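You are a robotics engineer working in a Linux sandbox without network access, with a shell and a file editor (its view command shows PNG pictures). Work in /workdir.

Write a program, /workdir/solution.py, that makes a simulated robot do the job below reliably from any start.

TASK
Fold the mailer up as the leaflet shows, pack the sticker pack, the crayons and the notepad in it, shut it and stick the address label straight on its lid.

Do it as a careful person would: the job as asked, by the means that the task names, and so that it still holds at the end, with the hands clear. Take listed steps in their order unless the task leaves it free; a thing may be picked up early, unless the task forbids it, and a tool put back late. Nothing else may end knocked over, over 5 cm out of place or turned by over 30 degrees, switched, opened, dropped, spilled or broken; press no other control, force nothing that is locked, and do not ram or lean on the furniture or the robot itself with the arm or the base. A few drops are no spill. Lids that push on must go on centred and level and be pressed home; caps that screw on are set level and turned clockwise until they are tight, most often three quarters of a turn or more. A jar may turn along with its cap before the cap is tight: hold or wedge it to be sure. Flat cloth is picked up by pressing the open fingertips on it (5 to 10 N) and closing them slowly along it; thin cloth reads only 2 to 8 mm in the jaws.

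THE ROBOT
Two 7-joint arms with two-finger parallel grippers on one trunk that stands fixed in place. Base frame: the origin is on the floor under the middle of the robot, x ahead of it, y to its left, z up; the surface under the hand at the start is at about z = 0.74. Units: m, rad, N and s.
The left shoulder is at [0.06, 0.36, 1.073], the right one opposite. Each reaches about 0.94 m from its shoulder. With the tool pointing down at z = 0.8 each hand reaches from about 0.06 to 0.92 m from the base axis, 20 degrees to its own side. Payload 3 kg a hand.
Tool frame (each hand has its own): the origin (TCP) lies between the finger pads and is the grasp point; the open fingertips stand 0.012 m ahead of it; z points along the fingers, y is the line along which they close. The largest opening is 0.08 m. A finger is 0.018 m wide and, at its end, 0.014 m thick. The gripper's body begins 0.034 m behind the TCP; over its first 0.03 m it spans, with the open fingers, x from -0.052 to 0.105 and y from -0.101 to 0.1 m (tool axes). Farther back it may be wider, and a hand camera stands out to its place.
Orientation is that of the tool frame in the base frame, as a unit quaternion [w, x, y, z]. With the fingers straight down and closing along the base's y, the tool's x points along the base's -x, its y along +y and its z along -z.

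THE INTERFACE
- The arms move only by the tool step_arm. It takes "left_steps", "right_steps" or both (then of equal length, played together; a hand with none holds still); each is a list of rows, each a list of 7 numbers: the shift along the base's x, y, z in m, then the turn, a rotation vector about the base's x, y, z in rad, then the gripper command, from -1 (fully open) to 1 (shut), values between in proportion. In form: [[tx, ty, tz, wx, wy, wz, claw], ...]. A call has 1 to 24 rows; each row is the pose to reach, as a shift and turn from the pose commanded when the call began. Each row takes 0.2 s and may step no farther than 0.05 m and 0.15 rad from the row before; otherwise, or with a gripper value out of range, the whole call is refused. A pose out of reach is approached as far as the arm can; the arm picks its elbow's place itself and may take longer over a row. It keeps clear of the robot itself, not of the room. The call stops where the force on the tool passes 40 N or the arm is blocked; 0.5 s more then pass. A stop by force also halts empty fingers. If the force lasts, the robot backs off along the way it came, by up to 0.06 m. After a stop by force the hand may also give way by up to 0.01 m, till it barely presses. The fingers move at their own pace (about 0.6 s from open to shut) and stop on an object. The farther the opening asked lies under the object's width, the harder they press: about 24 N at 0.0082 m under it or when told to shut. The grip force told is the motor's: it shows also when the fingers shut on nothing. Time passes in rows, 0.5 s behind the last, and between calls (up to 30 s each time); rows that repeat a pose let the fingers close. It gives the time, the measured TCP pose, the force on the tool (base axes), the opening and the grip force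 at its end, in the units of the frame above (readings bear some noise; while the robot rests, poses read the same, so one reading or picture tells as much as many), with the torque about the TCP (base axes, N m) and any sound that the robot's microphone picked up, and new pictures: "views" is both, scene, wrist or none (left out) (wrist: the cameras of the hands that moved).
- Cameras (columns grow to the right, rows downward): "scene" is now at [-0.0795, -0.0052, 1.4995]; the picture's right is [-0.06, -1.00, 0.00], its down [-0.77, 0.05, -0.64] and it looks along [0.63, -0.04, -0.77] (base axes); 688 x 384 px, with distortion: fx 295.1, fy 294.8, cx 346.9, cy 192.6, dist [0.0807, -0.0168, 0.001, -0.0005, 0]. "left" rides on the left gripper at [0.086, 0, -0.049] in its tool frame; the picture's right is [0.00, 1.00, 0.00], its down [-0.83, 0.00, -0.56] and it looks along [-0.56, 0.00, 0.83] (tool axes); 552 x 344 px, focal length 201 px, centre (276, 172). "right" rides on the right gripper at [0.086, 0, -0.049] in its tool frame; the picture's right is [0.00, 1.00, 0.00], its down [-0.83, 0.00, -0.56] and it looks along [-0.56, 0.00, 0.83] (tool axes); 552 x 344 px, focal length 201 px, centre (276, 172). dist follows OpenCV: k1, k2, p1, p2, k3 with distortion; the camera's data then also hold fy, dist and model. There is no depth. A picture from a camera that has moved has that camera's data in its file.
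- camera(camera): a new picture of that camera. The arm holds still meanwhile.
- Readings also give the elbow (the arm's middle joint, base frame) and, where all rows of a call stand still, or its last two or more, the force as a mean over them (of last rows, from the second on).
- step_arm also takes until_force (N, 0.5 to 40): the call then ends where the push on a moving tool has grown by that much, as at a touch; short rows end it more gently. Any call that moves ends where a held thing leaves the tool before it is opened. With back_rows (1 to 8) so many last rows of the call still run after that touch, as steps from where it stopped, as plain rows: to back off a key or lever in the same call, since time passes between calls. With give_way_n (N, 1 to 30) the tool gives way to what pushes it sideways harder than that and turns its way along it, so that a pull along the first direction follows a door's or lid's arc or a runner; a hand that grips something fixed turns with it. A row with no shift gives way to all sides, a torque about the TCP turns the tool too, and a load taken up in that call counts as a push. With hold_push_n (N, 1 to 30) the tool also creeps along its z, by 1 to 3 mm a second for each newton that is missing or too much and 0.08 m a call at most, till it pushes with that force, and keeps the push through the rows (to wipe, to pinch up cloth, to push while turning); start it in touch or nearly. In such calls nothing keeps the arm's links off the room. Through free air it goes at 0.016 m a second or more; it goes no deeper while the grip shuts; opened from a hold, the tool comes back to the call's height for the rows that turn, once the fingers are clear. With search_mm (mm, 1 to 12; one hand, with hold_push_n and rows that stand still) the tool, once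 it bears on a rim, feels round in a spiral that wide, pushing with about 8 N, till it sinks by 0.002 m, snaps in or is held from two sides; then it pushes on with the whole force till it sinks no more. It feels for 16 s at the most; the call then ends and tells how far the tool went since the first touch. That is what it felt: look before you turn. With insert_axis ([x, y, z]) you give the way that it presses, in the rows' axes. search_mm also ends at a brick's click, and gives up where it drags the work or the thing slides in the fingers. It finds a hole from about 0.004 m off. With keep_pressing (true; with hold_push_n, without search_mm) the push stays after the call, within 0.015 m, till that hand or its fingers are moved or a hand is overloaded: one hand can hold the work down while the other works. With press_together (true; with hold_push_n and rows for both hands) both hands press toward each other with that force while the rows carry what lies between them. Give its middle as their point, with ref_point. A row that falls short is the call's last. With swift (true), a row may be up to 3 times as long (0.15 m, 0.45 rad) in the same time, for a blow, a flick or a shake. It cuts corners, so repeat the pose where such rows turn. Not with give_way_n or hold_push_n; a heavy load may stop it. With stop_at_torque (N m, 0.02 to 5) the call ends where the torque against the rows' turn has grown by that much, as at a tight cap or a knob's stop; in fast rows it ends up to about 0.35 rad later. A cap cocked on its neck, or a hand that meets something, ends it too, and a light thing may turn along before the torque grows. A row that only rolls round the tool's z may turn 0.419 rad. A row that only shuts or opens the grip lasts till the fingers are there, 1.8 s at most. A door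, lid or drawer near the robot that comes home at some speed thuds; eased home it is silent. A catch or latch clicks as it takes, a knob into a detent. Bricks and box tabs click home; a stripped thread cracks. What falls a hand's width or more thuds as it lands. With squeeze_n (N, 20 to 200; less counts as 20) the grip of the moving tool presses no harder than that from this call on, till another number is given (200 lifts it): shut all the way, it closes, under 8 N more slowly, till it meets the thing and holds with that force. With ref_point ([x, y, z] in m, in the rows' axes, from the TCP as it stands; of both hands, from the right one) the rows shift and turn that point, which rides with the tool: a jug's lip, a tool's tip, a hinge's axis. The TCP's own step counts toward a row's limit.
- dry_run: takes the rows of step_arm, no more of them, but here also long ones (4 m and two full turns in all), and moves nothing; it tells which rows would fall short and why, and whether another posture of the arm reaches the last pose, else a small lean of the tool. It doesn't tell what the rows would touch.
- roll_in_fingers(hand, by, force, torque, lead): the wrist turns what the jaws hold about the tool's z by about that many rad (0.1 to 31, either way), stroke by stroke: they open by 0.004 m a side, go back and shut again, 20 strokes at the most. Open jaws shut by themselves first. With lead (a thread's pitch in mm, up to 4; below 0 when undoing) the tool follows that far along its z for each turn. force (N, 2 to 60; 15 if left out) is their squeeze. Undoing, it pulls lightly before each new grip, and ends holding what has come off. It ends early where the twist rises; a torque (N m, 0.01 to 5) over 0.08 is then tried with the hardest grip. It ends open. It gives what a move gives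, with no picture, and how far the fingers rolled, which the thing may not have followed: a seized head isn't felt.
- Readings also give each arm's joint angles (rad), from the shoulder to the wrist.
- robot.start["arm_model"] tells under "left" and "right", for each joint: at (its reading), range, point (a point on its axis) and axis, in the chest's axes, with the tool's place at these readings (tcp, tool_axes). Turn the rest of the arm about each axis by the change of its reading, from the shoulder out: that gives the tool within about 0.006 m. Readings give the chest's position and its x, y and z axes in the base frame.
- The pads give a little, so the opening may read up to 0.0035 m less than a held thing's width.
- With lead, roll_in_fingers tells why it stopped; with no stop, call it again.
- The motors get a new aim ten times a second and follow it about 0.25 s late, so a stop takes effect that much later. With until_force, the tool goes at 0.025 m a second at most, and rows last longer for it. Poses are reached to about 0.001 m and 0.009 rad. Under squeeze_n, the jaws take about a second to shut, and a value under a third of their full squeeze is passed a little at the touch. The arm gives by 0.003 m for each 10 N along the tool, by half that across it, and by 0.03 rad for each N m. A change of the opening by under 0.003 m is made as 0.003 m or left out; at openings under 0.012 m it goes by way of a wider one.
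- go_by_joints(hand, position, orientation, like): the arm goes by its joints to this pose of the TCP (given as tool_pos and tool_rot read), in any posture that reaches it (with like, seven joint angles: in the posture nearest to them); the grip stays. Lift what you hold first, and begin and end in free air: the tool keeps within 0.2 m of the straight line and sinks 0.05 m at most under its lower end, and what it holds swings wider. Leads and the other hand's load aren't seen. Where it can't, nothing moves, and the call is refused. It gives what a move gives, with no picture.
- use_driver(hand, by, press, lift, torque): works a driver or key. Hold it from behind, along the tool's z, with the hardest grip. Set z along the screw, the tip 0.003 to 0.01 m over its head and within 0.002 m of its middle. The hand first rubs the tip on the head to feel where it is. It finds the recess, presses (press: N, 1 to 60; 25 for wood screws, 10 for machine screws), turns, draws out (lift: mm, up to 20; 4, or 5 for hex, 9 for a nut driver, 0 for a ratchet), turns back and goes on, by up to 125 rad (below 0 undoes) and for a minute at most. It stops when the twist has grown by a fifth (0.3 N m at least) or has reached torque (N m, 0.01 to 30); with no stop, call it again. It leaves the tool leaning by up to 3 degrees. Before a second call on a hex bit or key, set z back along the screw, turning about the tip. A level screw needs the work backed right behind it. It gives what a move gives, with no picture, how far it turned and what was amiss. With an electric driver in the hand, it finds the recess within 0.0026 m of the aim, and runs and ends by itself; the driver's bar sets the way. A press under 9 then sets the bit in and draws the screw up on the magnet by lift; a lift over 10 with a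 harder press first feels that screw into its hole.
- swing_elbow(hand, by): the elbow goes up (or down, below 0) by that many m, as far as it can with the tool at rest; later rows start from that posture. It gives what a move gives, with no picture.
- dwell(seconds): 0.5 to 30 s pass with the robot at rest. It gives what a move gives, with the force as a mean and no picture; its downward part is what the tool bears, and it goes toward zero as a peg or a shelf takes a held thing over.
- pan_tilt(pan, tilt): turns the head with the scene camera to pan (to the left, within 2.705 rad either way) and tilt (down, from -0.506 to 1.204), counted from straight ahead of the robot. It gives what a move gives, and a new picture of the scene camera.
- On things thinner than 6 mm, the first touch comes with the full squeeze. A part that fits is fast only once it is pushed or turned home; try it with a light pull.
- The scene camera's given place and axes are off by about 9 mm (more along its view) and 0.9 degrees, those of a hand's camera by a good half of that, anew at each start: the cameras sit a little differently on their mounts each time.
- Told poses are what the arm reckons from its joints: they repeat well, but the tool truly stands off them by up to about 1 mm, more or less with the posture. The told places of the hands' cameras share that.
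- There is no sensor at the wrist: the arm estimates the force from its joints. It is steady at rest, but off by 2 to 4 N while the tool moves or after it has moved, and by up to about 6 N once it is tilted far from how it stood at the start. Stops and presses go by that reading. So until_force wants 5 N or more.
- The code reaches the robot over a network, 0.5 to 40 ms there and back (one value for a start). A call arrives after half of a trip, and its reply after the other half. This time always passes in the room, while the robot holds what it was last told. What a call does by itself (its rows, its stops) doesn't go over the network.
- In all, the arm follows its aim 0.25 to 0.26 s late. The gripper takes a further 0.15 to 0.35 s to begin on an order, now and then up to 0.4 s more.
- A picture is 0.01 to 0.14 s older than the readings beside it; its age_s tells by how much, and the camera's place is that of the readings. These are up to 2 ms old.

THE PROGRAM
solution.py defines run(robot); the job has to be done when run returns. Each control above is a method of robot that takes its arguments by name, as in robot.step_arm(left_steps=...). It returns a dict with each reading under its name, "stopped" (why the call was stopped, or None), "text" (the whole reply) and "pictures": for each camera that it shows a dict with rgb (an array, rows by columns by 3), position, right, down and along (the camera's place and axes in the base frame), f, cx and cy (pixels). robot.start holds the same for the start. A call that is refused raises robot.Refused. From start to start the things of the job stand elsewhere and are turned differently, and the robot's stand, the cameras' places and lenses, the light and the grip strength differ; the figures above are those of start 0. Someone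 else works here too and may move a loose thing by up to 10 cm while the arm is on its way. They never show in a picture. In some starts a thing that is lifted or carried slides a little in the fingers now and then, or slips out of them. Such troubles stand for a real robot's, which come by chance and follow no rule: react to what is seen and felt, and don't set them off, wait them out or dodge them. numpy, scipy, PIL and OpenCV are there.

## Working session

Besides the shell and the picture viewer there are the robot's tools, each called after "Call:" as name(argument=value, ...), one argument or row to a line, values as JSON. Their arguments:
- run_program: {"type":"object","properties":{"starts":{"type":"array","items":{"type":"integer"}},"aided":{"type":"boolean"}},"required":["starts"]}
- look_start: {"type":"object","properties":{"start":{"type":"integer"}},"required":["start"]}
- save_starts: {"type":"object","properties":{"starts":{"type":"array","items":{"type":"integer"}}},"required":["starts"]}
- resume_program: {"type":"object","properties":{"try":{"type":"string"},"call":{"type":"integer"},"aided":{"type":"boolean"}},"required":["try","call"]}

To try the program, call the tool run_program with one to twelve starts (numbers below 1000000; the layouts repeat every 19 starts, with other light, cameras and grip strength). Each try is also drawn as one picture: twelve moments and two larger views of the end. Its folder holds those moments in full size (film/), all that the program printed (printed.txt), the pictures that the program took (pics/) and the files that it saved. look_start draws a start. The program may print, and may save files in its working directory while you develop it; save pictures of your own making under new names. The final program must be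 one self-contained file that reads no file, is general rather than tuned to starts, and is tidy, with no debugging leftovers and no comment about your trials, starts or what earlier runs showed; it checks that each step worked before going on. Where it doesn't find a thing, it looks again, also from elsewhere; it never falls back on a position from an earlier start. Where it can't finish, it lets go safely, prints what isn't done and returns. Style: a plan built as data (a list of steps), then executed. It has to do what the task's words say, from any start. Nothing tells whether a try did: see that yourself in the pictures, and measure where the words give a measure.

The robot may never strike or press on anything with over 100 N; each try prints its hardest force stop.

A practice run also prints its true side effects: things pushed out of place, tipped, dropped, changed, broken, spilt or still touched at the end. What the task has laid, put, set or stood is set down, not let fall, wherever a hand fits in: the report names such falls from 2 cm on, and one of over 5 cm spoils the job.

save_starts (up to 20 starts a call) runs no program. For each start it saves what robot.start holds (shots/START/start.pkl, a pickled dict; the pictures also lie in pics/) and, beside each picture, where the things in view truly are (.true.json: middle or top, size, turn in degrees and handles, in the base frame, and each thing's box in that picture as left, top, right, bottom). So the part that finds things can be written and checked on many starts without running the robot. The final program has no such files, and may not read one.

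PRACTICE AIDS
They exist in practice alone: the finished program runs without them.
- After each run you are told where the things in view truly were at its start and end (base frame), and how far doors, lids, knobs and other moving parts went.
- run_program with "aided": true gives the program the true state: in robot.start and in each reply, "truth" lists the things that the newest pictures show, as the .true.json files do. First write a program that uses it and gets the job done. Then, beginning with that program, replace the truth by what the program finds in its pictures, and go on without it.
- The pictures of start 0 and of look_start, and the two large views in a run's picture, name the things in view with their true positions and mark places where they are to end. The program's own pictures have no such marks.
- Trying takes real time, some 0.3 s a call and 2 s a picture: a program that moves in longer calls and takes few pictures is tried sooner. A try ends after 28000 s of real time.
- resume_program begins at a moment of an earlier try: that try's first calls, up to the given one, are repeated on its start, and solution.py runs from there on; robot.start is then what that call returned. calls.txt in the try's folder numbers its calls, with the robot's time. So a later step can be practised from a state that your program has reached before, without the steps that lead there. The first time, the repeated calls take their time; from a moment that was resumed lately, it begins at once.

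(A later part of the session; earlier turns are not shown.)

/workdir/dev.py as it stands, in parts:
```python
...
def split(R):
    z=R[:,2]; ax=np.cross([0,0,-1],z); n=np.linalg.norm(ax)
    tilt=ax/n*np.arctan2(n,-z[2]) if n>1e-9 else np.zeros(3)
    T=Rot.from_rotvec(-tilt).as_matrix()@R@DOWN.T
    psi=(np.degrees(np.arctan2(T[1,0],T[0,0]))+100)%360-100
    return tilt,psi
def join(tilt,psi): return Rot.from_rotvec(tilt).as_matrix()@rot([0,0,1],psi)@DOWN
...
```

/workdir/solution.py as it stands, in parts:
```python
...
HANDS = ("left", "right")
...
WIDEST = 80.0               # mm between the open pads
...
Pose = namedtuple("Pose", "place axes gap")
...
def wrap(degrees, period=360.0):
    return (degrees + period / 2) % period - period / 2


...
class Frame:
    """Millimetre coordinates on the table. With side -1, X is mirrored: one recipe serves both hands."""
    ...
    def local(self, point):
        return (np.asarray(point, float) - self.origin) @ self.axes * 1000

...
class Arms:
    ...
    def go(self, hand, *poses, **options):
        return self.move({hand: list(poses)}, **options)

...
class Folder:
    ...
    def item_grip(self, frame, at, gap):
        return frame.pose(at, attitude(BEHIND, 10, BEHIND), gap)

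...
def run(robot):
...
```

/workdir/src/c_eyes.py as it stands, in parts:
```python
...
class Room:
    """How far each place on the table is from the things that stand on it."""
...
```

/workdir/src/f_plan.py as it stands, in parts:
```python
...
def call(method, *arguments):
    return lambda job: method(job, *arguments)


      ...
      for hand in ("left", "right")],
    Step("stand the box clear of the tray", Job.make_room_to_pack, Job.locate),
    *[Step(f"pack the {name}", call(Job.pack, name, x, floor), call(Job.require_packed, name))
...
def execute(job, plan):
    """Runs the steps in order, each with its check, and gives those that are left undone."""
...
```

View /workdir/start0/pics/000_scene.png

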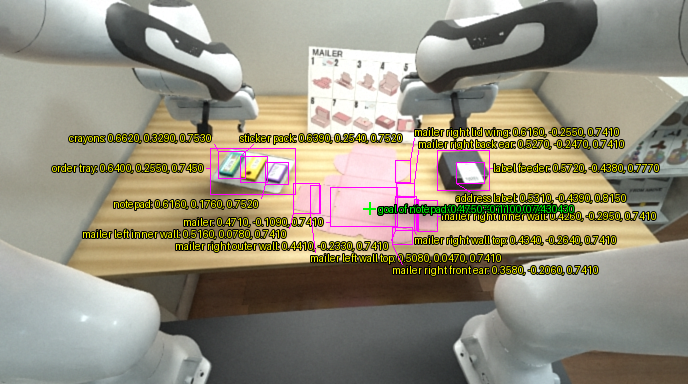

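```bash
cd /workdir && cat rr.sh vt.py && ls runs | tail -5 && ls runs/$(ls runs | tail -1) && cat offline.py && cat tmp/all.sh tmp/t.py && cat shots/0/pics/*scene*.true.json | head -80; nproc; free -g
```

```text
#!/bin/bash
# rr.sh pattern cols scale logskip
cd /workdir; python3 show.py - "${1:--}" ${2:-3} ${3:-0.8} ${5:-0} ${6:-999}; tail -n +${4:-1} $(ls -d runs/* | tail -1)/log.txt; date +%T
exec(open('offline.py').read())
import time,os,viz
def views_of(run,first=1,last=9999,mounts=None):
    out=[]
    for f in sorted(glob.glob(f'runs/{run}*/pics/*.png' if '/' not in run else run+'/pics/*.png')):
        n,c=os.path.basename(f)[:-4].split('_')
        if first<=int(n)<=last: v=View(c,viz.loadpic(f[:-4]),(mounts or {}).get(c,np.zeros(6))); v.n=int(n); out.append(v)
    return out
def draw(views,frame,bends,cols=4,scale=1,out='tmp/a.png',extra=None):
    ims=[]
    for v in views:
        S=3; im=cv2.resize(np.clip(v.rgb,0,255).astype(np.uint8)[:,:,::-1],None,fx=S,fy=S,interpolation=cv2.INTER_CUBIC)
        P=lambda p:tuple(int(x) for x in np.clip((p+.5)*S-.5,-9999,9999))
        if frame:
            o=Outline(v,frame,bends,3); px=v.project(place_points(frame,fold(bends),o.numbers,o.points))
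            for p,d in zip(px,o.offsets): cv2.circle(im,P(p),2,(0,160,0) if abs(d)<1.2 else (255,0,0),-1)
        for p in (v.project(np.array(extra)) if extra is not None else ()): cv2.circle(im,P(p),3,(0,0,255),-1)
        if v.camera=='scene':
            c=np.array(P(v.project(frame.world((0,60,60)) if frame else np.array([.5,0,.74])))); c=np.clip(c-(414,258),0,None); im=im[c[1]:c[1]+516,c[0]:c[0]+828]
        else: im=im[::-1,::-1]
        ims.append(cv2.resize(im,(int(552*scale),int(344*scale)),interpolation=cv2.INTER_AREA))
    while len(ims)%cols: ims.append(np.zeros_like(ims[0]))
    cv2.imwrite(out,np.vstack([np.hstack(ims[i:i+cols]) for i in range(0,len(ims),cols)]))
051_start1
051_start15
051_start3
051_start4
051_start5
calls.txt
film
film.png
log.txt
pics
printed.txt
solution.py
import sys,json,glob; sys.path.insert(0,'/workdir')
import model
exec(''.join(open(f).read() for f in ['src/a_core.py','src/b_model.py']+sorted(glob.glob('src/[c-f]_*.py'))))
EDGE=[.29,.44,.29,.34,.29,.24,.34,.34,.34,.29,.34,.34,.34,.39,.29,.24,.29,.29,.39]
WALL=[.72,.82,.78,.77,.71,.64,.72,.69,.65,.73,.69,.68,.66,.86,.75,.64,.68,.66,.71]
def layout(s):
    T={t['name']:t for f in glob.glob(f'shots/{s}/pics/*.true.json') for t in json.load(open(f))['things']}
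    st,lb=T['sticker pack'],T['address label']
    tray=('tray',np.array([*st['centre'][:2],.751]),turn(UP,st['yaw']),np.array([.08,.12,.011]))
    R=turn(UP,lb['yaw']); fd=('feeder',np.array([*lb['centre'][:2],.7775])+R[:,1]*.029,R,np.array([.06,.072,.0385]))
    leaf=('leaflet',np.array([EDGE[s]+.47,-.05,.89]),np.eye(3),np.array([.03,.25,.15]))
    wall=('wall',np.array([.3,WALL[s]+.05,1.]),np.eye(3),np.array([2,.05,1.]))
    return T,[tray,fd,leaf,wall]
def panel_boxes(frame,bends):
    out=[]; P=fold(bends)
    for n,p in PANELS.items():
        A,b=P[n]; L=[(p.outline.min(0),p.outline.max(0))]; g=np.sign(p.pivot[0])
        if 'wing' in n: L=[((87,165),(136,210)),((87,143),(122,218)),((87,125),(104,226))]
        if 'ear' in n: e=np.sign(p.pivot[1]); L=[((95,62*e),(150,102*e)),((95,62*e),(130,114*e))]
        for lo,hi in L:
            lo,hi=(np.array(v,float)*(g if len(L)>1 else 1,1) for v in (lo,hi))
            out.append(('m '+n,frame.world(A@np.array([*(lo+hi)/2,1.5])+b),frame.axes@A,np.array([*abs(hi-lo)/2,1.5])/1000))
    return out
class TrueRoom(Room):
    def __init__(s,obst,edge):
        cells=s.CORNER+s.CELL*np.stack(np.mgrid[:230,:400],-1); occ=[]
        for n,c,R,h in obst[:3]: occ.append((np.abs((cells-c[:2])@R[:2,:2])<h[:2]).all(-1))
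        s.gaps=[1000*s.CELL*(distance_transform_edt(~o)-distance_transform_edt(o)) for o in (occ[0]|occ[1]|occ[2],occ[1]|occ[2],occ[2])]
class Dry(Job):
    def __init__(s,start):
        s.T,obst=layout(start); s.fake=model.Fake(start,obst); s.fake.edge=EDGE[start]; s.obst=obst
        Job.__init__(s,s.fake); s.fake.chains=s.arms.chains; s.edge=EDGE[start]; m=s.T['mailer']; s.mailer=Frame([*m['centre'][:2],.74],m['yaw'])
        s.hide=(); s.fake.extra=lambda:[b for b in panel_boxes(s.mailer,s.bends) if b[0][2:] not in s.hide]; s.places=[]; s.op=''
        for name in ('slide','take_hold','carry','let_go','fold_back_ear','fold_front_ear','raise_side','square_back_wall','roll_side','pick_item','locate'):
            def wrapped(*a,_f=getattr(s,name),_n=name,**k):
                old=s.fake.tag; s.fake.tag=s.op+'>'+_n
                if _n in('slide','carry'): s.places.append(f'{a[0].origin[0]:.2f},{a[0].origin[1]:.2f},{wrap(a[0].yaw+90):.0f}'); extra=s.fake.extra; s.fake.extra=None
                r=_f(*a,**k); s.fake.tag=old
                if _n in('slide','carry'): s.fake.extra=extra
                if _n=='slide': s.mailer=a[0]
                if _n=='fold_back_ear' and s.bends['back wall']<86: s.bends['back wall']=72
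                return r
            setattr(s,name,wrapped)
    def look(s,*c): return []
    def approach(s,routes,**o): s.arms.move(routes,**o)
    def locate(s,*g): s.park()
    def seek_item(s,name,views=()): t=s.T[name]; s.items[name]=Frame([*t['centre'][:2],t['centre'][2]+t['size'][2]/2],t['yaw']-90)
    def seek_label(s,views=()): t=s.T['address label']; s.label=Frame(t['centre'],t['yaw'])
    def require_packed(s,name): s.arms.go("left", s.item_grip(s.mailer, (-260, -50, 120), WIDEST)); s.locate()
    def require_label(s): s.locate()
    def survey(s):
        s.retire({h:s.lookout(h,0) for h in HANDS}); square=Frame(s.mailer.origin,-90)
        for at,camera in (((140,-70,240),-60),((140,30,180),10)): s.arms.move({h:[square.of(h).pose(at,attitude(camera),WIDEST)] for h in HANDS},rest=2)
        for n in ITEMS: s.seek_item(n)
        s.seek_label(); s.room=TrueRoom(s.obst,s.edge)
    def play(s,plan,first=0):
        for k,step in enumerate(plan,first):
            s.op=s.fake.tag=f'{k}'; (s.survey if k==0 else lambda:step.action(s))()
            if step.check: step.check(s)
PLAN=[p._replace(check=call(lambda j,n=p.what[9:]:j.require_packed(n))) if p.what.startswith('pack') else p._replace(check=lambda j:j.locate()) if p.check in (Job.locate,Job.require_label) else p for p in PLAN] if globals().get('DRY') else PLAN
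def swung(pose,deg,h='right'):
    """joints for pose with the elbow swung outward by about deg"""
    a=model.Arm(h); q,e=a.ik(pose.place,pose.axes,np.array(ELBOWS_UP),100)
    def ang(q):
        P=a.fk(q)[2]; u=P[4]-P[1]; u/=np.linalg.norm(u); up=UP-u*u[2]; up/=np.linalg.norm(up); out=np.cross(u,up)*SIDE[h]
        return np.degrees(np.arctan2((P[3]-P[1])@out,(P[3]-P[1])@up))
    for i in range(400):
        d=deg-ang(q)
        if abs(d)<.5: break
        t,T,P,A=a.fk(q); J=np.vstack([np.cross(A,t-P).T,A.T]); n=np.linalg.svd(J)[2][-1]
        n*=np.sign((ang(q+1e-3*n)-ang(q))*d); q,e=a.ik(pose.place,pose.axes,q+n*min(.05,abs(d)/100),3)
    return q,a.fk(q)[2][3]
cd /workdir; (python3 tmp/t.py 0 1 2 3 4 5 6 7 8 > tmp/o_a.txt 2>&1 & python3 tmp/t.py 9 10 11 12 13 14 15 16 17 18 > tmp/o_b.txt 2>&1; wait); cat tmp/o_a.txt tmp/o_b.txt
DRY=1
exec(open('offline.py').read())
import time
for s in map(int,sys.argv[1:]):
    d=Dry(s); t0=time.time()
    def g(_f=d.fake.go_by_joints,d=d,**k):
        t=d.fake.tag; d.fake.tag=t+'>J'; r=_f(**k); d.fake.tag=t; return r
    d.fake.go_by_joints=g
    try: d.play(PLAN)
    except Trouble as t: print('TROUBLE',d.fake.tag,t)
    print('==',s,f'edge {d.edge} sim {d.fake.t:.0f}s real {time.time()-t0:.0f}s',' | '.join(d.places))
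    for k,v in list(d.fake.worst.items()):
        if k[0].endswith('>J') and k[1] in('mailer','room','arms','table'): d.fake.worst[k]=(v[0]-20,v[1]); continue
        if 'finger/tray' in v[1] or ('cap/m tuck' in v[1] and v[0]>-10) or (k[1]=='mailer' and (v[0]>-2 or k[0] in ('3','13','14'))) or (k[1]=='room' and 'finger/feeder' in v[1] and k[0]=='15'): del d.fake.worst[k]
    print('\n'.join('   '+l for l in d.fake.report(dict(reach=-1,arms=-3,table=4,room=4,mailer=0,elbow=110))))
{"time_s": 0.0, "things": [{"name": "mailer", "centre": [0.471, -0.109, 0.741], "size": [0.196, 0.118, 0.003], "yaw": -103.0, "tilt": 0, "foot_top_z": [0.74, 0.743], "box": [330, 187, 397, 226]}, {"name": "sticker pack", "centre": [0.639, 0.254, 0.752], "size": [0.1, 0.05, 0.017], "yaw": -17.0, "tilt": 0, "foot_top_z": [0.744, 0.761], "box": [240, 156, 267, 182]}, {"name": "mailer inside", "top": [0.475, -0.11, 0.743], "size": [0.152, 0.091], "yaw": -103.0}, {"name": "crayons", "centre": [0.662, 0.329, 0.753], "size": [0.098, 0.046, 0.018], "yaw": -15.0, "tilt": 0, "foot_top_z": [0.744, 0.762], "box": [218, 151, 245, 178]}, {"name": "notepad", "centre": [0.616, 0.176, 0.752], "size": [0.076, 0.05, 0.016], "yaw": -18.0, "tilt": 0, "foot_top_z": [0.744, 0.76], "box": [265, 162, 288, 184]}, {"name": "address label", "centre": [0.531, -0.439, 0.815], "size": [0.06, 0.085, 0.0], "yaw": -89.0, "tilt": 0, "foot_top_z": [0.815, 0.815], "box": [456, 162, 484, 183]}, {"name": "order tray", "centre": [0.64, 0.255, 0.745], "size": [0.16, 0.24, 0.01], "yaw": -17.0, "tilt": 0, "foot_top_z": [0.74, 0.75], "box": [210, 148, 295, 194]}, {"name": "mailer left inner wall", "centre": [0.516, 0.078, 0.741], "handles": [[0.52, 0.098, 0.741]], "moves": "turns", "axis": [0.97, -0.23, 0.0], "pivot": [0.509, 0.05, 0.741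], "now": 0.0, "shut_open": [90.0, 0.0], "box": [293, 183, 319, 213]}, {"name": "mailer right wall top", "centre": [0.434, -0.264, 0.741], "moves": "turns", "axis": [-0.97, 0.23, 0.0], "pivot": [0.434, -0.261, 0.741], "now": 0.0, "shut_open": [90.0, 0.0], "box": [414, 199, 418, 230]}, {"name": "mailer right outer wall", "centre": [0.441, -0.233, 0.741], "moves": "turns", "axis": [-0.97, 0.23, 0.0], "pivot": [0.448, -0.204, 0.741], "now": -0.0, "shut_open": [90.0, 0.0], "box": [395, 196, 416, 230]}, {"name": "mailer right back ear", "centre": [0.527, -0.247, 0.741], "handles": [[0.518, -0.266, 0.741]], "moves": "turns", "axis": [-0.97, 0.23, 0.0], "pivot": [0.535, -0.222, 0.741], "now": 0.0, "shut_open": [90.0, 0.0], "box": [396, 183, 414, 197]}, {"name": "mailer right inner wall", "centre": [0.426, -0.295, 0.741], "handles": [[0.421, -0.315, 0.741]], "moves": "turns", "axis": [-0.97, 0.23, 0.0], "pivot": [0.433, -0.267, 0.741], "now": 0.0, "shut_open": [90.0, 0.0], "box": [417, 200, 437, 231]}, {"name": "mailer left wall top", "centre": [0.508, 0.047, 0.741], "moves": "turns", "axis": [0.97, -0.23, 0.0], "pivot": [0.507, 0.043, 0.741], "now": 0.0, "shut_open": [90.0, 0.0], "box": [310, 185, 320, 213]}, {"name": "mailer right front ear", "centre": [0.358, -0.206, 0.741], "handles": [[0.357, -0.227, 0.741]], "moves": "turns", "axis": [-0.97, 0.23, 0.0], "pivot": [0.362, -0.18, 0.741], "now": -0.0, "shut_open": [90.0, 0.0], "box": [392, 227, 412, 244]}, {"name": "mailer right lid wing", "centre": [0.616, -0.255, 0.741], "handles": [[0.624, -0.277, 0.741]], "moves": "turns", "axis": [-0.97, 0.23, 0.0], "pivot": [0.619, -0.234, 0.741], "now": 0.0, "shut_open": [90.0, 0.0], "box": [395, 160, 410, 182]}, {"name": "label feeder", "centre": [0.572, -0.438, 0.777], "size": [0.12,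 0.118, 0.075], "yaw": -89.0, "tilt": 0, "foot_top_z": [0.74, 0.815], "box": [437, 150, 489, 190]}]}2
               total        used        free      shared  buff/cache   available
Mem:               3           0           3           0           0           3
Swap:              0           0           0
```

```bash
cd /workdir && cat > harness.py <<'EOF'


# ================================================================ PRACTICE HARNESS
import pickle, zlib, base64, time, traceback
_f=lambda v:','.join(f'{x:.0f}' for x in v)
_ab=lambda n:''.join(w[0] for w in n.split()).upper()+('n' if 'inner' in n else '')
class Counting:
    def __init__(s,robot,job,n): s._r=robot; s.n=n; s._job=job; s.start=robot.start; s.Refused=robot.Refused
    def __getattr__(s,k):
        f=getattr(s._r,k)
        def g(**a):
            try: r=f(**a)
            except s._r.Refused as e: s._job.log('REFUSED',k,str(e)[:300]); raise
            s.n+=1; s._job.logcall(k,a,r); return r
        return g
class Logged(Job):
    soft=True; watch={}; stepno=0; busy=False
    KEEP=('mounts','bends','edge','items','label','mailer','holder','lean','loads')
    def __init__(s,robot,state=None):
        s.logf=open('log.txt','w'); s.fullf=open('full.txt','w'); s.T={}; s.fresh={}; s.t=0
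        st=pickle.loads(zlib.decompress(base64.b64decode(state))) if state else None
        c=Counting(robot,s,st['n'] if st else 0)
        if st: c.start={**st['start'],**{k:v for k,v in robot.start.items()}}
        Job.__init__(s,c)
        if st:
            un=lambda v:Frame(*v[1:]) if isinstance(v,tuple) and len(v) and isinstance(v[0],str) and v[0]=='F' else Pose(*v[1:]) if isinstance(v,tuple) and len(v) and isinstance(v[0],str) and v[0]=='P' else {k:un(x) for k,x in v.items()} if isinstance(v,dict) else tuple(map(un,v)) if isinstance(v,tuple) else v
            for k,v in st['job'].items(): setattr(s,k,un(v))
            s.arms.aim=un(st['aim']); s.room=Room.__new__(Room); s.room.gaps=[g.astype(float) for g in st['gaps']]
    def dump(s,name):
        pk=lambda v:('F',v.origin.tolist(),v.yaw,v.side) if isinstance(v,Frame) else ('P',*v) if isinstance(v,Pose) else {k:pk(x) for k,x in v.items()} if isinstance(v,dict) else tuple(map(pk,v)) if isinstance(v,tuple) else v
        if s.room: open(name,'wb').write(zlib.compress(pickle.dumps(dict(n=s.robot.n,job={k:pk(getattr(s,k)) for k in s.KEEP if hasattr(s,k)},aim=pk(s.arms.aim),gaps=[np.clip(g,-120,120).astype(np.int8) for g in s.room.gaps],start={k:v for k,v in s.robot.start.items() if k not in('pictures','truth')}))))
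    def log(s,*a): print(*a,file=s.logf,flush=True); print(*a,file=s.fullf,flush=True)
    def state(s,r):
        m=s.mailer; o=[]
        for h in HANDS:
            ax=Rotation.from_quat(np.roll(r[h+'_tool_rot'],-1)).as_matrix()
            o.append(f"{h[0]} {_f(m.local(np.array(r[h+'_tool_pos'])+ax[:,2]*.012))} F {_f(np.array(r[h+'_wrist_force'])@m.axes)} o{1000*r[h+'_opening']:.1f}")
        return ' | '.join(o)
    def logcall(s,k,a,r):
        T=r.get('truth') or []
        if isinstance(T,dict): T=T.get('things',T)
        if k=='camera':
            for t in T: s.T[t['name']]=s.fresh[t['name']]=t
        if k in('camera','dry_run') or 'left_tool_pos' not in r: return
        s.t=r['time']; t=r.get('text','')
        extra=[l for l in t.split('\n') if l.strip() and not l.startswith(('time','left_','right_','chest','head pan','stopped','stops so far')) and 'joints allow' not in l and 'icture' not in l]
        if k in('swing_elbow','go_by_joints','pan_tilt'): extra=[]
        fr=sys._getframe(2); names=[]
        while fr and len(names)<2:
            if 'Job' in fr.f_code.co_qualname or 'Bench' in fr.f_code.co_qualname: names.append(f'{fr.f_code.co_name}:{fr.f_lineno}')
            fr=fr.f_back
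        line=f"{s.robot.n} t={s.t:.0f} {'' if k=='step_arm' else k+' '}{names[0] if names else ''} {s.state(r)} {(r.get('stopped') or '')[:90]} {' '.join(extra)[:160]}"
        big=max(np.linalg.norm(r[h+'_wrist_force']) for h in HANDS)>30
        if extra or r.get('stopped') or big: s.log(line)
        else: print(line,file=s.fullf,flush=True)
        print('      q',*[np.round(r[h+'_joint angles'],1) for h in HANDS],file=s.fullf)
        if k=='step_arm' and not s.busy and (cams:=next((s.watch[w] for w in (s.stepno,*[n.split(':')[0] for n in names]) if w in s.watch),None)):
            s.busy=True; s.fresh={}
            for c in cams: s.robot.camera(camera=c)
            print('      #',s.robot.n,s.truth(),file=s.fullf,flush=True); s.busy=False
    def truth(s):
        o=[]; F=s.mailer
        if 'mailer' in s.fresh:
            m=s.fresh['mailer']; F=Frame([*m['centre'][:2],.74],m['yaw']); o.append(f"M[{_f(s.mailer.local(m['centre']))} y{wrap(m['yaw']-s.mailer.yaw):.1f} t{m['tilt']}]")
        if 'mailer back wall' not in s.fresh:
            for n in ('mailer lid','mailer left back ear','mailer right back ear'):
                if n in s.fresh and 'pivot' in s.fresh[n]:
                    p=F.local(s.fresh[n]['pivot']); o.append(f"bw~{np.degrees(np.arctan2(p[2]-1.5,p[1]-59)):.0f}"); break
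        for n,t in sorted(s.fresh.items()):
            if 'now' in t and abs(t['now'])>2 and not (s.stepno>8 and abs(t['now']-90)<4 and 'lid' not in n and 'tuck' not in n): o.append(f"{_ab(n[7:])}={t['now']:.0f}")
            elif n in (*ITEMS,'address label') and 'centre' in t and (np.abs(F.local(t['centre'])[:2])<(130,100)).all(): o.append(f"{n[:4]}[{_f(F.local(t['centre']))} y{wrap(t.get('yaw',0)-F.yaw,180):.0f} t{t.get('tilt')}]")
        return ' '.join(o)
    def look(s,*c): s.fresh={}; return Job.look(s,*c)
    def _match(s,*a):
        r=Job._match(s,*a); s.shares.append(round(float(r[2]),2)); return r
    def locate(s,*g):
        s.shares=[]
        try: Job.locate(s,*g)
        except Trouble as e:
            s.log('  LOCATE FAILED',e,s.shares,s.truth())
            if not(s.soft and 'mailer' in s.fresh and 'clearly' in str(e)): raise
            m=s.fresh['mailer']; s.mailer=Frame([*m['centre'][:2],.74],m['yaw']); s.bends.update({n[7:]:t['now'] for n,t in s.fresh.items() if 'now' in t})
        s.log(f"  #{s.robot.n} t={s.t:.0f} at {s.mailer.origin[0]:.3f},{s.mailer.origin[1]:.3f},{wrap(s.mailer.yaw+90):.0f} {s.shares}",' '.join(f'{_ab(n)}:{s.bends[n]:.0f}' for n in dict.fromkeys([*g,'back wall','lid','base']) if s.bends.get(n)),'||',s.truth())
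    def require(s,least,*names):
        try: Job.require(s,least,*names)
        except Trouble as e:
            tr=[s.fresh.get('mailer '+n,{}).get('now') for n in names]
            if not(s.soft and 'only' in str(e) and all(v is not None and v>=least for v in tr)): raise
            s.log('  FALSE ALARM',e); s.bends.update(zip(names,tr))
    def require_packed(s,name):
        try: Job.require_packed(s,name)
        except Trouble as e:
            t=s.fresh.get(name)
            if not(s.soft and 'in the box' in str(e) and t and (np.abs(s.mailer.local(t['centre'])[:2])<(75,45)).all()): raise
            s.log('  FALSE ALARM',e); s.arms.go("left", s.item_grip(s.mailer, (-260, -50, 120), WIDEST)); s.locate()
    def seek_item(s,name,views=()):
        Job.seek_item(s,name,views); t=s.T.get(name)
        if t and s.stepno: s.log(f"  {name} err {_f(s.items[name].local(t['centre']))} y{wrap(t['yaw']-90-s.items[name].yaw,180):.0f}")
    def seek_label(s,views=()):
        Job.seek_label(s,views); t=s.T.get('address label')
        if t: s.log(f"  label err {np.round(s.label.local(t['centre']),1)} y{wrap(t['yaw']-s.label.yaw,180):.1f}")
import sys
def practise(robot,first=0,last=99,state=None,watch={},soft=True,tries=2,plan=None):
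    global TRIES
    TRIES=tries; job=Logged(robot,state); job.watch=watch; job.soft=soft
    def marked(k,step):
        def action(j):
            j.stepno=k; j.log(f'== {k} {step.what} (call {j.robot.n}, t={j.t:.0f}{", AGAIN" if j.attempt else ""})')
            if not j.attempt: j.dump(f'state{k:02d}.pkl')
            guard(step.action,j)
        def guard(f,j):
            try: f(j)
            except Trouble as e: j.log('  TROUBLE',e); raise
        def check(j):
            if step.check:
                j.dump(f'state{k:02d}c.pkl'); guard(step.check,j)
        return step._replace(action=action,check=check)
    try: undone=execute(job,[marked(k,p) for k,p in enumerate(plan or PLAN)][first:last+1])
    except Exception: job.log(traceback.format_exc()); raise
    job.log('END',f'call {job.robot.n} t={job.t:.0f}',[u.what for u in undone][:1]); job.dump('stateEND.pkl')
    return job
EOF
cat > build.sh <<'EOF'
#!/bin/bash
# build.sh                      -> final program
# build.sh 'python args' [state.pkl] -> practice build: practise(robot, args)
cd /workdir; cat src/[a-f]_*.py > solution.py
if [ -n "$1" ]; then
  python3 - "$1" "$2" <<'PY'
import sys,re,base64
src=open('solution.py').read()
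h=open('harness.py').read()
# let the plan's steps dispatch to the logging subclass
src=src.replace("return lambda job: method(job, *arguments)","return lambda job: getattr(job, method.__name__)(*arguments)").replace(", Job.locate)",", call(Job.locate))")
st=repr(base64.b64encode(open(sys.argv[2],'rb').read()).decode()) if sys.argv[2] else 'None'
extra=open('probe.py').read() if 'plan=' in sys.argv[1] else ''
open('solution.py','w').write(src+h+extra+f"\nSTATE={st}\ndef run(robot):\n    practise(robot,state=STATE,{sys.argv[1]})\n")
if sys.argv[2]:
    import pickle,zlib; print('resume at call',pickle.loads(zlib.decompress(open(sys.argv[2],'rb').read()))['n'])
PY
fi
python3 -m py_compile solution.py && wc -l solution.py
EOF
python3 --version; ./build.sh "watch={13:('scene',),14:('scene',),15:('scene',)}"; head -20 runs/051_start5/calls.txt; ls runs/051_start5/pics | head -30
```

```text
Python 3.13.15
1487 solution.py
1 2.7 s step_arm
2 4.4 s go_by_joints
3 5.1 s go_by_joints
4 6.1 s pan_tilt
5 6.2 s camera
6 6.2 s camera
7 9.1 s step_arm
8 10.7 s step_arm
9 10.7 s camera
10 10.8 s camera
11 11.9 s step_arm
12 13.0 s step_arm
13 14.1 s step_arm
14 15.0 s step_arm
15 15.1 s camera
16 15.1 s camera
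000_left.json
000_left.png
000_right.json
000_right.png
000_scene.json
000_scene.png
005_scene.json
005_scene.png
006_left.json
006_left.png
007_right.json
007_right.png
010_left.json
010_left.png
011_right.json
011_right.png
017_left.json
017_left.png
018_right.json
018_right.png
```

Call:
run_program(
  starts=[0,3,5,7],
  aided=true,
)

```text
start 0: the program ran to its end; ended at 35 s after 36 calls; force stops 0; side effects: none; picture: runs/052_start0/film.png
truly, at the start (base frame, m): mailer middle [0.471, -0.109, 0.741], turned -103.0 degrees; sticker pack middle [0.639, 0.254, 0.752], turned -17.0 degrees; mailer inside top [0.475, -0.11, 0.743], turned -103.0 degrees; crayons middle [0.662, 0.329, 0.753], turned -15.0 degrees; notepad middle [0.616, 0.176, 0.752], turned -18.0 degrees; address label middle [0.531, -0.439, 0.815], turned -89.0 degrees; order tray middle [0.64, 0.255, 0.745], turned -17.0 degrees; mailer left inner wall middle [0.516, 0.078, 0.741], turned to 0.0 degrees (shut 90.0, open 0.0); mailer right wall top middle [0.434, -0.264, 0.741], turned to 0.0 degrees (shut 90.0, open 0.0); mailer right outer wall middle [0.441, -0.233, 0.741], turned to -0.0 degrees (shut 90.0, open 0.0); mailer right back ear middle [0.527, -0.247, 0.741], turned to 0.0 degrees (shut 90.0, open 0.0); mailer right inner wall middle [0.426, -0.295, 0.741], turned to 0.0 degrees (shut 90.0, open 0.0); mailer left wall top middle [0.508, 0.047, 0.741], turned to 0.0 degrees (shut 90.0, open 0.0); mailer right front ear middle [0.358, -0.206, 0.741], turned to -0.0 degrees (shut 90.0, open 0.0); mailer right lid wing middle [0.616, -0.255, 0.741], turned to 0.0 degrees (shut 90.0, open 0.0); label feeder middle [0.572, -0.438, 0.777], turned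 -89.0 degrees
truly, at the end (base frame, m): mailer middle [0.471, -0.109, 0.741], turned -103.0 degrees; sticker pack middle [0.639, 0.254, 0.752], turned -17.0 degrees; mailer inside top [0.475, -0.11, 0.743], turned -103.0 degrees; crayons middle [0.662, 0.329, 0.753], turned -15.0 degrees; notepad middle [0.616, 0.176, 0.752], turned -18.0 degrees; address label middle [0.531, -0.439, 0.815], turned -89.0 degrees; mailer left back ear middle [0.583, -0.011, 0.741], turned to 0.0 degrees (shut 90.0, open 0.0); mailer right lid wing middle [0.616, -0.255, 0.741], turned to 0.0 degrees (shut 90.0, open 0.0); mailer right back ear middle [0.527, -0.247, 0.741], turned to 0.0 degrees (shut 90.0, open 0.0); label feeder middle [0.572, -0.438, 0.777], turned -89.0 degrees; mailer left lid wing middle [0.667, -0.044, 0.741], turned to 0.0 degrees (shut 90.0, open 0.0); mailer left outer wall middle [0.501, 0.015, 0.741], turned to -0.0 degrees (shut 90.0, open 0.0); mailer left wall top middle [0.508, 0.047, 0.741], turned to 0.0 degrees (shut 90.0, open 0.0); mailer back wall middle [0.557, -0.129, 0.741], turned to -0.0 degrees (shut 90.0, open 0.0); mailer left inner wall middle [0.516, 0.078, 0.741], turned to 0.0 degrees (shut 90.0, open 0.0); mailer lid middle [0.64, -0.149, 0.741], turned to -0.0 degrees (shut 90.0, open 0.0)
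truly, parts that move: mailer left inner wall turns from 90 (shut) to 0 (open) degrees: 0 at the start, 0 to 0 on the way, 0 at the end; mailer right wall top turns from 90 (shut) to 0 (open) degrees: 0 at the start, 0 to 0 on the way, 0 at the end; mailer right outer wall turns from 90 (shut) to 0 (open) degrees: -0 at the start, -0 to -0 on the way, -0 at the end; mailer right back ear turns from 90 (shut) to 0 (open) degrees: 0 at the start, 0 to 0 on the way, 0 at the end; mailer right inner wall turns from 90 (shut) to 0 (open) degrees: 0 at the start, 0 to 0 on the way, 0 at the end; mailer left wall top turns from 90 (shut) to 0 (open) degrees: 0 at the start, 0 to 0 on the way, 0 at the end; mailer right front ear turns from 90 (shut) to 0 (open) degrees: -0 at the start, -0 to -0 on the way, -0 at the end; mailer right lid wing turns from 90 (shut) to 0 (open) degrees: 0 at the start, 0 to 0 on the way, 0 at the end
find the things on the table: the blank and the table's edge are not clearly seen
find the things on the table: the blank and the table's edge are not clearly seen

start 3: the program crashed; ended at 322 s after 243 calls; force stops 0; side effects: none; picture: runs/052_start3/film.png
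truly, at the start (base frame, m): mailer middle [0.488, -0.034, 0.741], turned 25.0 degrees; sticker pack middle [0.719, 0.373, 0.752], turned 128.0 degrees; mailer inside top [0.486, -0.03, 0.743], turned 25.0 degrees; crayons middle [0.656, 0.324, 0.753], turned 129.0 degrees; notepad middle [0.783, 0.422, 0.752], turned 126.0 degrees; address label middle [0.603, -0.288, 0.815], turned -103.0 degrees; mailer front wall middle [0.525, -0.113, 0.741], turned to 0.0 degrees (shut 90.0, open 0.0); label feeder middle [0.644, -0.297, 0.777], turned -103.0 degrees; mailer left front ear middle [0.415, -0.164, 0.741], turned to -0.0 degrees (shut 90.0, open 0.0); mailer right front ear middle [0.634, -0.062, 0.741], turned to -0.0 degrees (shut 90.0, open 0.0); mailer left outer wall middle [0.372, -0.088, 0.741], turned to -0.0 degrees (shut 90.0, open 0.0); mailer right outer wall middle [0.604, 0.02, 0.741], turned to -0.0 degrees (shut 90.0, open 0.0); mailer left wall top middle [0.343, -0.101, 0.741], turned to -0.0 degrees (shut 90.0, open 0.0); mailer left inner wall middle [0.314, -0.115, 0.741], turned to -0.0 degrees (shut 90.0, open 0.0); mailer right wall top middle [0.633, 0.033, 0.741], turned to 0.0 degrees (shut 90.0, open 0.0); mailer back wall middle [0.451, 0.046, 0.741], turned to -0.0 degrees (shut 90.0, open 0.0)
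truly, at the end (base frame, m): mailer middle [0.423, -0.029, 0.742], turned -90.0 degrees; sticker pack middle [0.719, 0.373, 0.752], turned 128.0 degrees; mailer inside top [0.427, -0.029, 0.743], turned -90.0 degrees; crayons middle [0.656, 0.324, 0.753], turned 129.0 degrees; notepad middle [0.783, 0.422, 0.752], turned 126.0 degrees; address label middle [0.603, -0.288, 0.815], turned -103.0 degrees; mailer right lid wing middle [0.485, -0.137, 0.858], turned to -2.6 degrees (shut 90.0, open 0.0); mailer left lid wing middle [0.483, 0.08, 0.858], turned to 0.1 degrees (shut 90.0, open 0.0); mailer right inner wall middle [0.424, -0.22, 0.742], turned to 0.3 degrees (shut 90.0, open 0.0); mailer left inner wall middle [0.423, 0.163, 0.742], turned to 0.0 degrees (shut 90.0, open 0.0); mailer right wall top middle [0.424, -0.189, 0.742], turned to -0.3 degrees (shut 90.0, open 0.0); mailer left wall top middle [0.423, 0.131, 0.742], turned to 0.6 degrees (shut 90.0, open 0.0); mailer right front ear middle [0.359, -0.15, 0.769], turned to -1.0 degrees (shut 90.0, open 0.0); mailer right back ear middle [0.486, -0.149, 0.769], turned to -1.1 degrees (shut 90.0, open 0.0); mailer left front ear middle [0.359, 0.092, 0.769], turned to -1.1 degrees (shut 90.0, open 0.0); mailer left back ear middle [0.485, 0.093, 0.769], turned to -1.2 degrees (shut 90.0, open 0.0)
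truly, parts that move: mailer front wall turns from 90 (shut) to 0 (open) degrees: 0 at the start, -3.8 to 136.2 on the way, 79.5 at the end; mailer left front ear turns from 90 (shut) to 0 (open) degrees: -0 at the start, -3.5 to 0.1 on the way, -1.1 at the end; mailer right front ear turns from 90 (shut) to 0 (open) degrees: -0 at the start, -3.5 to -0 on the way, -1 at the end; mailer left outer wall turns from 90 (shut) to 0 (open) degrees: -0 at the start, -0.1 to 0.1 on the way, 0 at the end; mailer right outer wall turns from 90 (shut) to 0 (open) degrees: -0 at the start, -0.2 to 2.3 on the way, 0 at the end; mailer left wall top turns from 90 (shut) to 0 (open) degrees: -0 at the start, -0 to 0.7 on the way, 0.6 at the end; mailer left inner wall turns from 90 (shut) to 0 (open) degrees: -0 at the start, -0 to -0 on the way, 0 at the end; mailer right wall top turns from 90 (shut) to 0 (open) degrees: 0 at the start, -0.3 to 0 on the way, -0.3 at the end
lift the lid off the table: the blank does not follow the fingers
fold in the right ears: the mailer is no longer where it was
Traceback (most recent call last):
  File "solution.py", line 1487, in run
    practise(robot,state=STATE,watch={13:('scene',),14:('scene',),15:('scene',)})
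    ~~~~~~~~^^^^^^^^^^^^^^^^^^^^^^^^^^^^^^^^^^^^^^^^^^^^^^^^^^^^^^^^^^^^^^^^^^^^^
  File "solution.py", line 1480, in practise
    try: undone=execute(job,[marked(k,p) for k,p in enumerate(plan or PLAN)][first:last+1])
                ~~~~~~~^^^^^^^^^^^^^^^^^^^^^^^^^^^^^^^^^^^^^^^^^^^^^^^^^^^^^^^^^^^^^^^^^^^^
  File "solution.py", line 1342, in execute
    job.back_off()
    ~~~~~~~~~~~~^^
  File "solution.py", line 1296, in back_off
    self.locate()
    ~~~~~~~~~~~^^
  File "solution.py", line 1440, in locate
    try: Job.locate(s,*g)
         ~~~~~~~~~~^^^^^^
  File "solution.py", line 737, in locate
    frame, bends, share = self._match(views, frame, gauged)
                          ~~~~~~~~~~~^^^^^^^^^^^^^^^^^^^^^^
  File "solution.py", line 1437, in _match
    r=Job._match(s,*a); s.shares.append(round(float(r[2]),2)); return r
  File "solution.py", line 746, in _match
    loose = ["back wall", "lid"] + ["base"] * (bends["back wall"] < 45 and not self.holder)
                                   ~~~~~~~~~^~~~~~~~~~~~~~~~~~~~~~~~~~~~~~~~~~~~~~~~~~~~~~~
TypeError: can't multiply sequence by non-int of type 'numpy.bool'

start 5: the program ran to its end; ended at 170 s after 149 calls; force stops 2, the hardest at 40 N; side effects: none; picture: runs/052_start5/film.png
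truly, at the start (base frame, m): mailer middle [0.436, -0.17, 0.741], turned -72.0 degrees; sticker pack middle [0.489, 0.199, 0.752], turned -135.0 degrees; mailer inside top [0.44, -0.168, 0.743], turned -72.0 degrees; crayons middle [0.544, 0.143, 0.753], turned -134.0 degrees; notepad middle [0.432, 0.257, 0.752], turned -137.0 degrees; address label middle [0.475, -0.448, 0.815], turned -114.0 degrees; mailer right outer wall middle [0.476, -0.291, 0.741], turned to -0.0 degrees (shut 90.0, open 0.0); mailer right wall top middle [0.487, -0.321, 0.741], turned to 0.0 degrees (shut 90.0, open 0.0); mailer right front ear middle [0.392, -0.312, 0.741], turned to -0.0 degrees (shut 90.0, open 0.0); mailer right inner wall middle [0.497, -0.351, 0.741], turned to 0.0 degrees (shut 90.0, open 0.0); mailer right back ear middle [0.557, -0.257, 0.741], turned to 0.0 degrees (shut 90.0, open 0.0); order tray middle [0.489, 0.199, 0.745], turned -135.0 degrees; mailer front wall middle [0.353, -0.197, 0.741], turned to 0.0 degrees (shut 90.0, open 0.0); label feeder middle [0.513, -0.465, 0.777], turned -114.0 degrees; mailer back wall middle [0.52, -0.142, 0.741], turned to -0.0 degrees (shut 90.0, open 0.0); mailer left lid wing middle [0.568, -0.011, 0.741], turned to 0.0 degrees (shut 90.0, open 0.0)
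truly, at the end (base frame, m): mailer middle [0.345, -0.119, 0.742], turned -90.0 degrees; sticker pack middle [0.489, 0.199, 0.752], turned -135.0 degrees; mailer inside top [0.349, -0.119, 0.743], turned -90.0 degrees; crayons middle [0.544, 0.143, 0.753], turned -134.0 degrees; notepad middle [0.432, 0.257, 0.752], turned -137.0 degrees; address label middle [0.475, -0.448, 0.815], turned -114.0 degrees; mailer left outer wall middle [0.345, 0.009, 0.742], turned to 0.0 degrees (shut 90.0, open 0.0); mailer left wall top middle [0.345, 0.041, 0.742], turned to 0.6 degrees (shut 90.0, open 0.0); mailer left inner wall middle [0.345, 0.073, 0.742], turned to -0.0 degrees (shut 90.0, open 0.0); mailer right outer wall middle [0.345, -0.246, 0.742], turned to 0.6 degrees (shut 90.0, open 0.0); mailer left back ear middle [0.431, 0.002, 0.75], turned to 0.0 degrees (shut 90.0, open 0.0); mailer left front ear middle [0.275, 0.002, 0.767], turned to -1.2 degrees (shut 90.0, open 0.0); mailer right back ear middle [0.43, -0.24, 0.75], turned to 0.1 degrees (shut 90.0, open 0.0); mailer right wall top middle [0.345, -0.279, 0.742], turned to -0.0 degrees (shut 90.0, open 0.0); mailer back wall middle [0.432, -0.119, 0.75], turned to 18.0 degrees (shut 90.0, open 0.0); mailer right front ear middle [0.274, -0.24, 0.767], turned to -1.3 degrees (shut 90.0, open 0.0)
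truly, parts that move: mailer right outer wall turns from 90 (shut) to 0 (open) degrees: -0 at the start, -0 to 0.6 on the way, 0.6 at the end; mailer right wall top turns from 90 (shut) to 0 (open) degrees: 0 at the start, 0 to 0 on the way, -0 at the end; mailer right front ear turns from 90 (shut) to 0 (open) degrees: -0 at the start, -1.3 to -0 on the way, -1.3 at the end; mailer right inner wall turns from 90 (shut) to 0 (open) degrees: 0 at the start, 0 to 0 on the way, 0 at the end; mailer right back ear turns from 90 (shut) to 0 (open) degrees: 0 at the start, 0 to 0.1 on the way, 0.1 at the end; mailer front wall turns from 90 (shut) to 0 (open) degrees: 0 at the start, -4.8 to 131.1 on the way, 67.1 at the end; mailer back wall turns from 90 (shut) to 0 (open) degrees: -0 at the start, -1.9 to 52.2 on the way, 18 at the end; mailer left lid wing turns from 90 (shut) to 0 (open) degrees: 0 at the start, 0 to 0.3 on the way, 0.2 at the end
fold up the front wall: a move was stopped: stopped in row 16 (right hand): the force on the tool passed its limit at 40 N (the readings are from after the stop); the commanded pose is now the measured one
fold up the front wall: a move was stopped: stopped in row 3 (right hand): the force on the tool passed its limit at 40 N (the readings are from after the stop); the commanded pose is now the measured one

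start 7: the program ran to its end; ended at 231 s after 212 calls; force stops 3, the hardest at 40 N; side effects: mailer is still touched; mailer front is still touched; picture: runs/052_start7/film.png
truly, at the start (base frame, m): mailer middle [0.511, -0.109, 0.741], turned -101.0 degrees; sticker pack middle [0.568, 0.203, 0.752], turned 77.0 degrees; mailer inside top [0.515, -0.109, 0.743], turned -101.0 degrees; crayons middle [0.491, 0.22, 0.753], turned 79.0 degrees; notepad middle [0.648, 0.185, 0.752], turned 76.0 degrees; address label middle [0.579, -0.402, 0.815], turned -101.0 degrees; order tray middle [0.567, 0.203, 0.745], turned 77.0 degrees; label feeder middle [0.619, -0.41, 0.777], turned -101.0 degrees; mailer right lid wing middle [0.663, -0.248, 0.741], turned to 0.0 degrees (shut 90.0, open 0.0); mailer right back ear middle [0.573, -0.244, 0.741], turned to 0.0 degrees (shut 90.0, open 0.0); mailer left inner wall middle [0.548, 0.08, 0.741], turned to 0.0 degrees (shut 90.0, open 0.0); mailer lid middle [0.682, -0.142, 0.741], turned to -0.0 degrees (shut 90.0, open 0.0); mailer back wall middle [0.598, -0.125, 0.741], turned to -0.0 degrees (shut 90.0, open 0.0); mailer right outer wall middle [0.487, -0.234, 0.741], turned to -0.0 degrees (shut 90.0, open 0.0); mailer left wall top middle [0.541, 0.048, 0.741], turned to 0.0 degrees (shut 90.0, open 0.0); mailer right wall top middle [0.481, -0.266, 0.741], turned to 0.0 degrees (shut 90.0, open 0.0)
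truly, at the end (base frame, m): mailer middle [0.438, -0.141, 0.741], turned -92.0 degrees; sticker pack middle [0.568, 0.203, 0.752], turned 77.0 degrees; mailer inside top [0.442, -0.141, 0.743], turned -92.0 degrees; crayons middle [0.491, 0.22, 0.753], turned 79.0 degrees; address label middle [0.579, -0.402, 0.815], turned -101.0 degrees; mailer front wall middle [0.393, -0.139, 0.767], turned to 117.1 degrees (shut 90.0, open 0.0); mailer left front ear middle [0.396, -0.018, 0.766], turned to -0.4 degrees (shut 90.0, open 0.0); mailer right outer wall middle [0.435, -0.268, 0.742], turned to 0.1 degrees (shut 90.0, open 0.0); mailer right front ear middle [0.388, -0.26, 0.766], turned to -0.4 degrees (shut 90.0, open 0.0); mailer left outer wall middle [0.442, -0.013, 0.741], turned to 0.0 degrees (shut 90.0, open 0.0); mailer right back ear middle [0.52, -0.264, 0.75], turned to 0.0 degrees (shut 90.0, open 0.0); mailer right wall top middle [0.434, -0.301, 0.742], turned to -0.0 degrees (shut 90.0, open 0.0); mailer left wall top middle [0.443, 0.019, 0.741], turned to 0.5 degrees (shut 90.0, open 0.0); mailer lid middle [0.607, -0.146, 0.778], turned to -0.6 degrees (shut 90.0, open 0.0); mailer left back ear middle [0.527, -0.022, 0.75], turned to 0.0 degrees (shut 90.0, open 0.0); mailer right inner wall middle [0.433, -0.332, 0.742], turned to -0.0 degrees (shut 90.0, open 0.0)
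truly, parts that move: mailer right lid wing turns from 90 (shut) to 0 (open) degrees: 0 at the start, 0 to 1.4 on the way, 1.2 at the end; mailer right back ear turns from 90 (shut) to 0 (open) degrees: 0 at the start, 0 to 0 on the way, 0 at the end; mailer left inner wall turns from 90 (shut) to 0 (open) degrees: 0 at the start, 0 to 0 on the way, -0 at the end; mailer lid turns from 90 (shut) to 0 (open) degrees: -0 at the start, -1.1 to 11.5 on the way, -0.6 at the end; mailer back wall turns from 90 (shut) to 0 (open) degrees: -0 at the start, -1.8 to 53.1 on the way, 18.7 at the end; mailer right outer wall turns from 90 (shut) to 0 (open) degrees: -0 at the start, -0 to 0.3 on the way, 0.1 at the end; mailer left wall top turns from 90 (shut) to 0 (open) degrees: 0 at the start, 0 to 0.6 on the way, 0.5 at the end; mailer right wall top turns from 90 (shut) to 0 (open) degrees: 0 at the start, 0 to 0 on the way, -0 at the end
lift the lid off the table: a move was stopped: stopped in row 4 (right hand): the force on the tool passed its limit at 40 N (the readings are from after the stop); the commanded pose is now the measured one
fold up the front wall: a move was stopped: stopped in row 16 (right hand): the force on the tool passed its limit at 40 N (the readings are from after the stop); the commanded pose is now the measured one
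fold up the front wall: a move was stopped: stopped in row 16 (right hand): the force on the tool passed its limit at 40 N (the readings are from after the stop); the commanded pose is now the measured one
```

```bash
cd /workdir; for s in 0 3 5 7; do echo "#### $s"; cut -c1-260 runs/052_start$s/log.txt | grep -v '^  File\|^    \|^Trace'; done
```

```text
#### 0
== 0 find the things on the table (call 0, t=0)
  TROUBLE the blank and the table's edge are not clearly seen
== 0 find the things on the table (call 20, t=22, AGAIN)
  TROUBLE the blank and the table's edge are not clearly seen
END call 36 t=35 ['find the things on the table']
#### 3
== 0 find the things on the table (call 0, t=0)
  label err [ 2.6 -1.9  0. ] y0.2
== 1 lift the lid off the table (call 16, t=15)
  #36 t=39 at 0.466,-0.035,81 [0.19, 0.96]  || M[1,-2,2 y-0.3 t0]
  #57 t=63 at 0.438,-0.033,50 [0.16, 0.98]  || M[3,-1,2 y0.2 t0] bw~-0
  #78 t=88 at 0.436,-0.035,13 [0.22, 0.99]  || M[3,0,2 y0.5 t0] bw~1
  #96 t=105 at 0.433,-0.031,5 [0.99]  || M[2,1,2 y0.3 t0] bw~1
  #114 t=126 at 0.431,-0.031,2 [0.99]  || M[2,1,2 y0.5 t0] bw~1
  #132 t=144 at 0.429,-0.030,2 [0.99]  || M[3,1,2 y0.5 t0] bw~1
  TROUBLE the blank does not follow the fingers
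  #145 t=154 at 0.429,-0.030,2 [0.99]  || M[3,1,2 y0.5 t0] bw~1
== 1 lift the lid off the table (call 145, t=154, AGAIN)
  #169 t=185 at 0.428,-0.030,2 [0.99] BW:21 L:1 B:0 || M[2,1,2 y0.4 t0] bw~20
== 2 fold up the front wall (call 169, t=185)
  #195 t=239 at 0.433,-0.028,-1 [0.97] FW:84 BW:19 L:0 B:20 || M[3,4,22 y-0.2 t20] bw~1
== 3 fold up the back wall (call 195, t=239)
  #223 t=301 at 0.420,-0.026,0 [0.79] BW:81 L:14 || M[3,3,2 y-0.2 t0] bw~84 RLW=-3
== 4 fold in the right ears (call 223, t=301)
  TROUBLE the mailer is no longer where it was
TypeError: can't multiply sequence by non-int of type 'numpy.bool'

#### 5
== 0 find the things on the table (call 0, t=0)
  label err [ 0.6 -0.5  0. ] y0.1
== 1 lift the lid off the table (call 15, t=14)
  #33 t=37 at 0.355,-0.123,9 [0.16, 0.98]  || M[0,-0,2 y0.4 t0] bw~1
  #52 t=58 at 0.339,-0.114,4 [0.98]  || M[1,-1,1 y0.1 t0] bw~-1
  #71 t=80 at 0.334,-0.112,2 [0.99]  || M[0,-1,2 y0.2 t0] bw~-1
  #89 t=99 at 0.331,-0.111,1 [0.99]  || M[-0,-0,2 y-0.1 t0] bw~1
  #113 t=130 at 0.330,-0.111,1 [0.97] BW:20 L:2 B:1 || M[1,-1,2 y0.1 t0] bw~20
== 2 fold up the front wall (call 113, t=130)
127 t=146 raise_front_wall:990 l -34,-26,36 F -2,-1,4 o0.0 | r 24,11,9 F -1,-1,2 o0.0 stopped in row 16 (right hand): the force on the tool passed its limit at 40 N (the readin 
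  TROUBLE a move was stopped: stopped in row 16 (right hand): the force on the tool passed its limit at 40 N (the readings are from after the stop); the commanded pose is now the measured one
  #142 t=163 at 0.344,-0.119,-1 [0.73] BW:19 L:1 B:1 || M[0,-1,2 y0.5 t0] bw~19
== 2 fold up the front wall (call 142, t=163, AGAIN)
149 t=170 slide:834 l -130,14,12 F -2,2,1 o0.0 | r 62,13,12 F 0,-1,1 o0.0 stopped in row 3 (right hand): the force on the tool passed its limit at 40 N (the reading 
  TROUBLE a move was stopped: stopped in row 3 (right hand): the force on the tool passed its limit at 40 N (the readings are from after the stop); the commanded pose is now the measured one
END call 149 t=170 ['fold up the front wall']
#### 7
== 0 find the things on the table (call 0, t=0)
  label err [ 1.  -1.1  0. ] y-0.3
== 1 lift the lid off the table (call 15, t=13)
  #32 t=32 at 0.443,-0.138,-1 [0.1, 0.97]  || M[-1,2,2 y-0.4 t0] bw~-1
  #50 t=50 at 0.432,-0.140,0 [0.94]  || M[-1,2,2 y-0.2 t0] bw~-1
  #67 t=68 at 0.430,-0.140,0 [0.96]  || M[-1,2,2 y-0.1 t0] bw~-1
80 t=82 press:887 l -31,255,69 F -2,3,-1 o79.8 | r -1,-25,4 F -0,1,5 o0.0 stopped in row 4 (right hand): the force on the tool passed its limit at 40 N (the reading 
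  TROUBLE a move was stopped: stopped in row 4 (right hand): the force on the tool passed its limit at 40 N (the readings are from after the stop); the commanded pose is now the measured one
  #94 t=98 at 0.429,-0.138,1 [0.94]  || M[-1,2,2 y0.5 t0] bw~1
== 1 lift the lid off the table (call 94, t=98, AGAIN)
  #118 t=131 at 0.427,-0.138,0 [0.94] BW:22 L:0 B:0 || M[-1,2,2 y-0.2 t0] bw~21
== 2 fold up the front wall (call 118, t=131)
132 t=148 raise_front_wall:990 l -33,-30,36 F 0,0,-0 o0.0 | r 24,11,9 F -0,0,7 o0.0 stopped in row 16 (right hand): the force on the tool passed its limit at 40 N (the readin 
  TROUBLE a move was stopped: stopped in row 16 (right hand): the force on the tool passed its limit at 40 N (the readings are from after the stop); the commanded pose is now the measured one
  #160 t=174 at 0.440,-0.143,-1 [0.33, 0.35, 0.62, 0.56, 0.85] BW:18 L:1 B:-0 || M[-0,2,2 y0.3 t0] bw~19
== 2 fold up the front wall (call 160, t=174, AGAIN)
  #179 t=194 at 0.432,-0.141,0 [0.76] BW:20 L:-0 B:1 || M[0,1,2 y-0.2 t0] bw~18
  #198 t=214 at 0.429,-0.141,0 [0.76] BW:19 L:1 B:19 || M[0,5,21 y-0.1 t19] bw~1
212 t=230 raise_front_wall:990 l -35,-36,36 F -0,0,2 o0.0 | r 24,9,9 F 0,3,3 o9.9 stopped in row 16 (right hand): the force on the tool passed its limit at 40 N (the readin 
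  TROUBLE a move was stopped: stopped in row 16 (right hand): the force on the tool passed its limit at 40 N (the readings are from after the stop); the commanded pose is now the measured one
END call 212 t=230 ['fold up the front wall']
```

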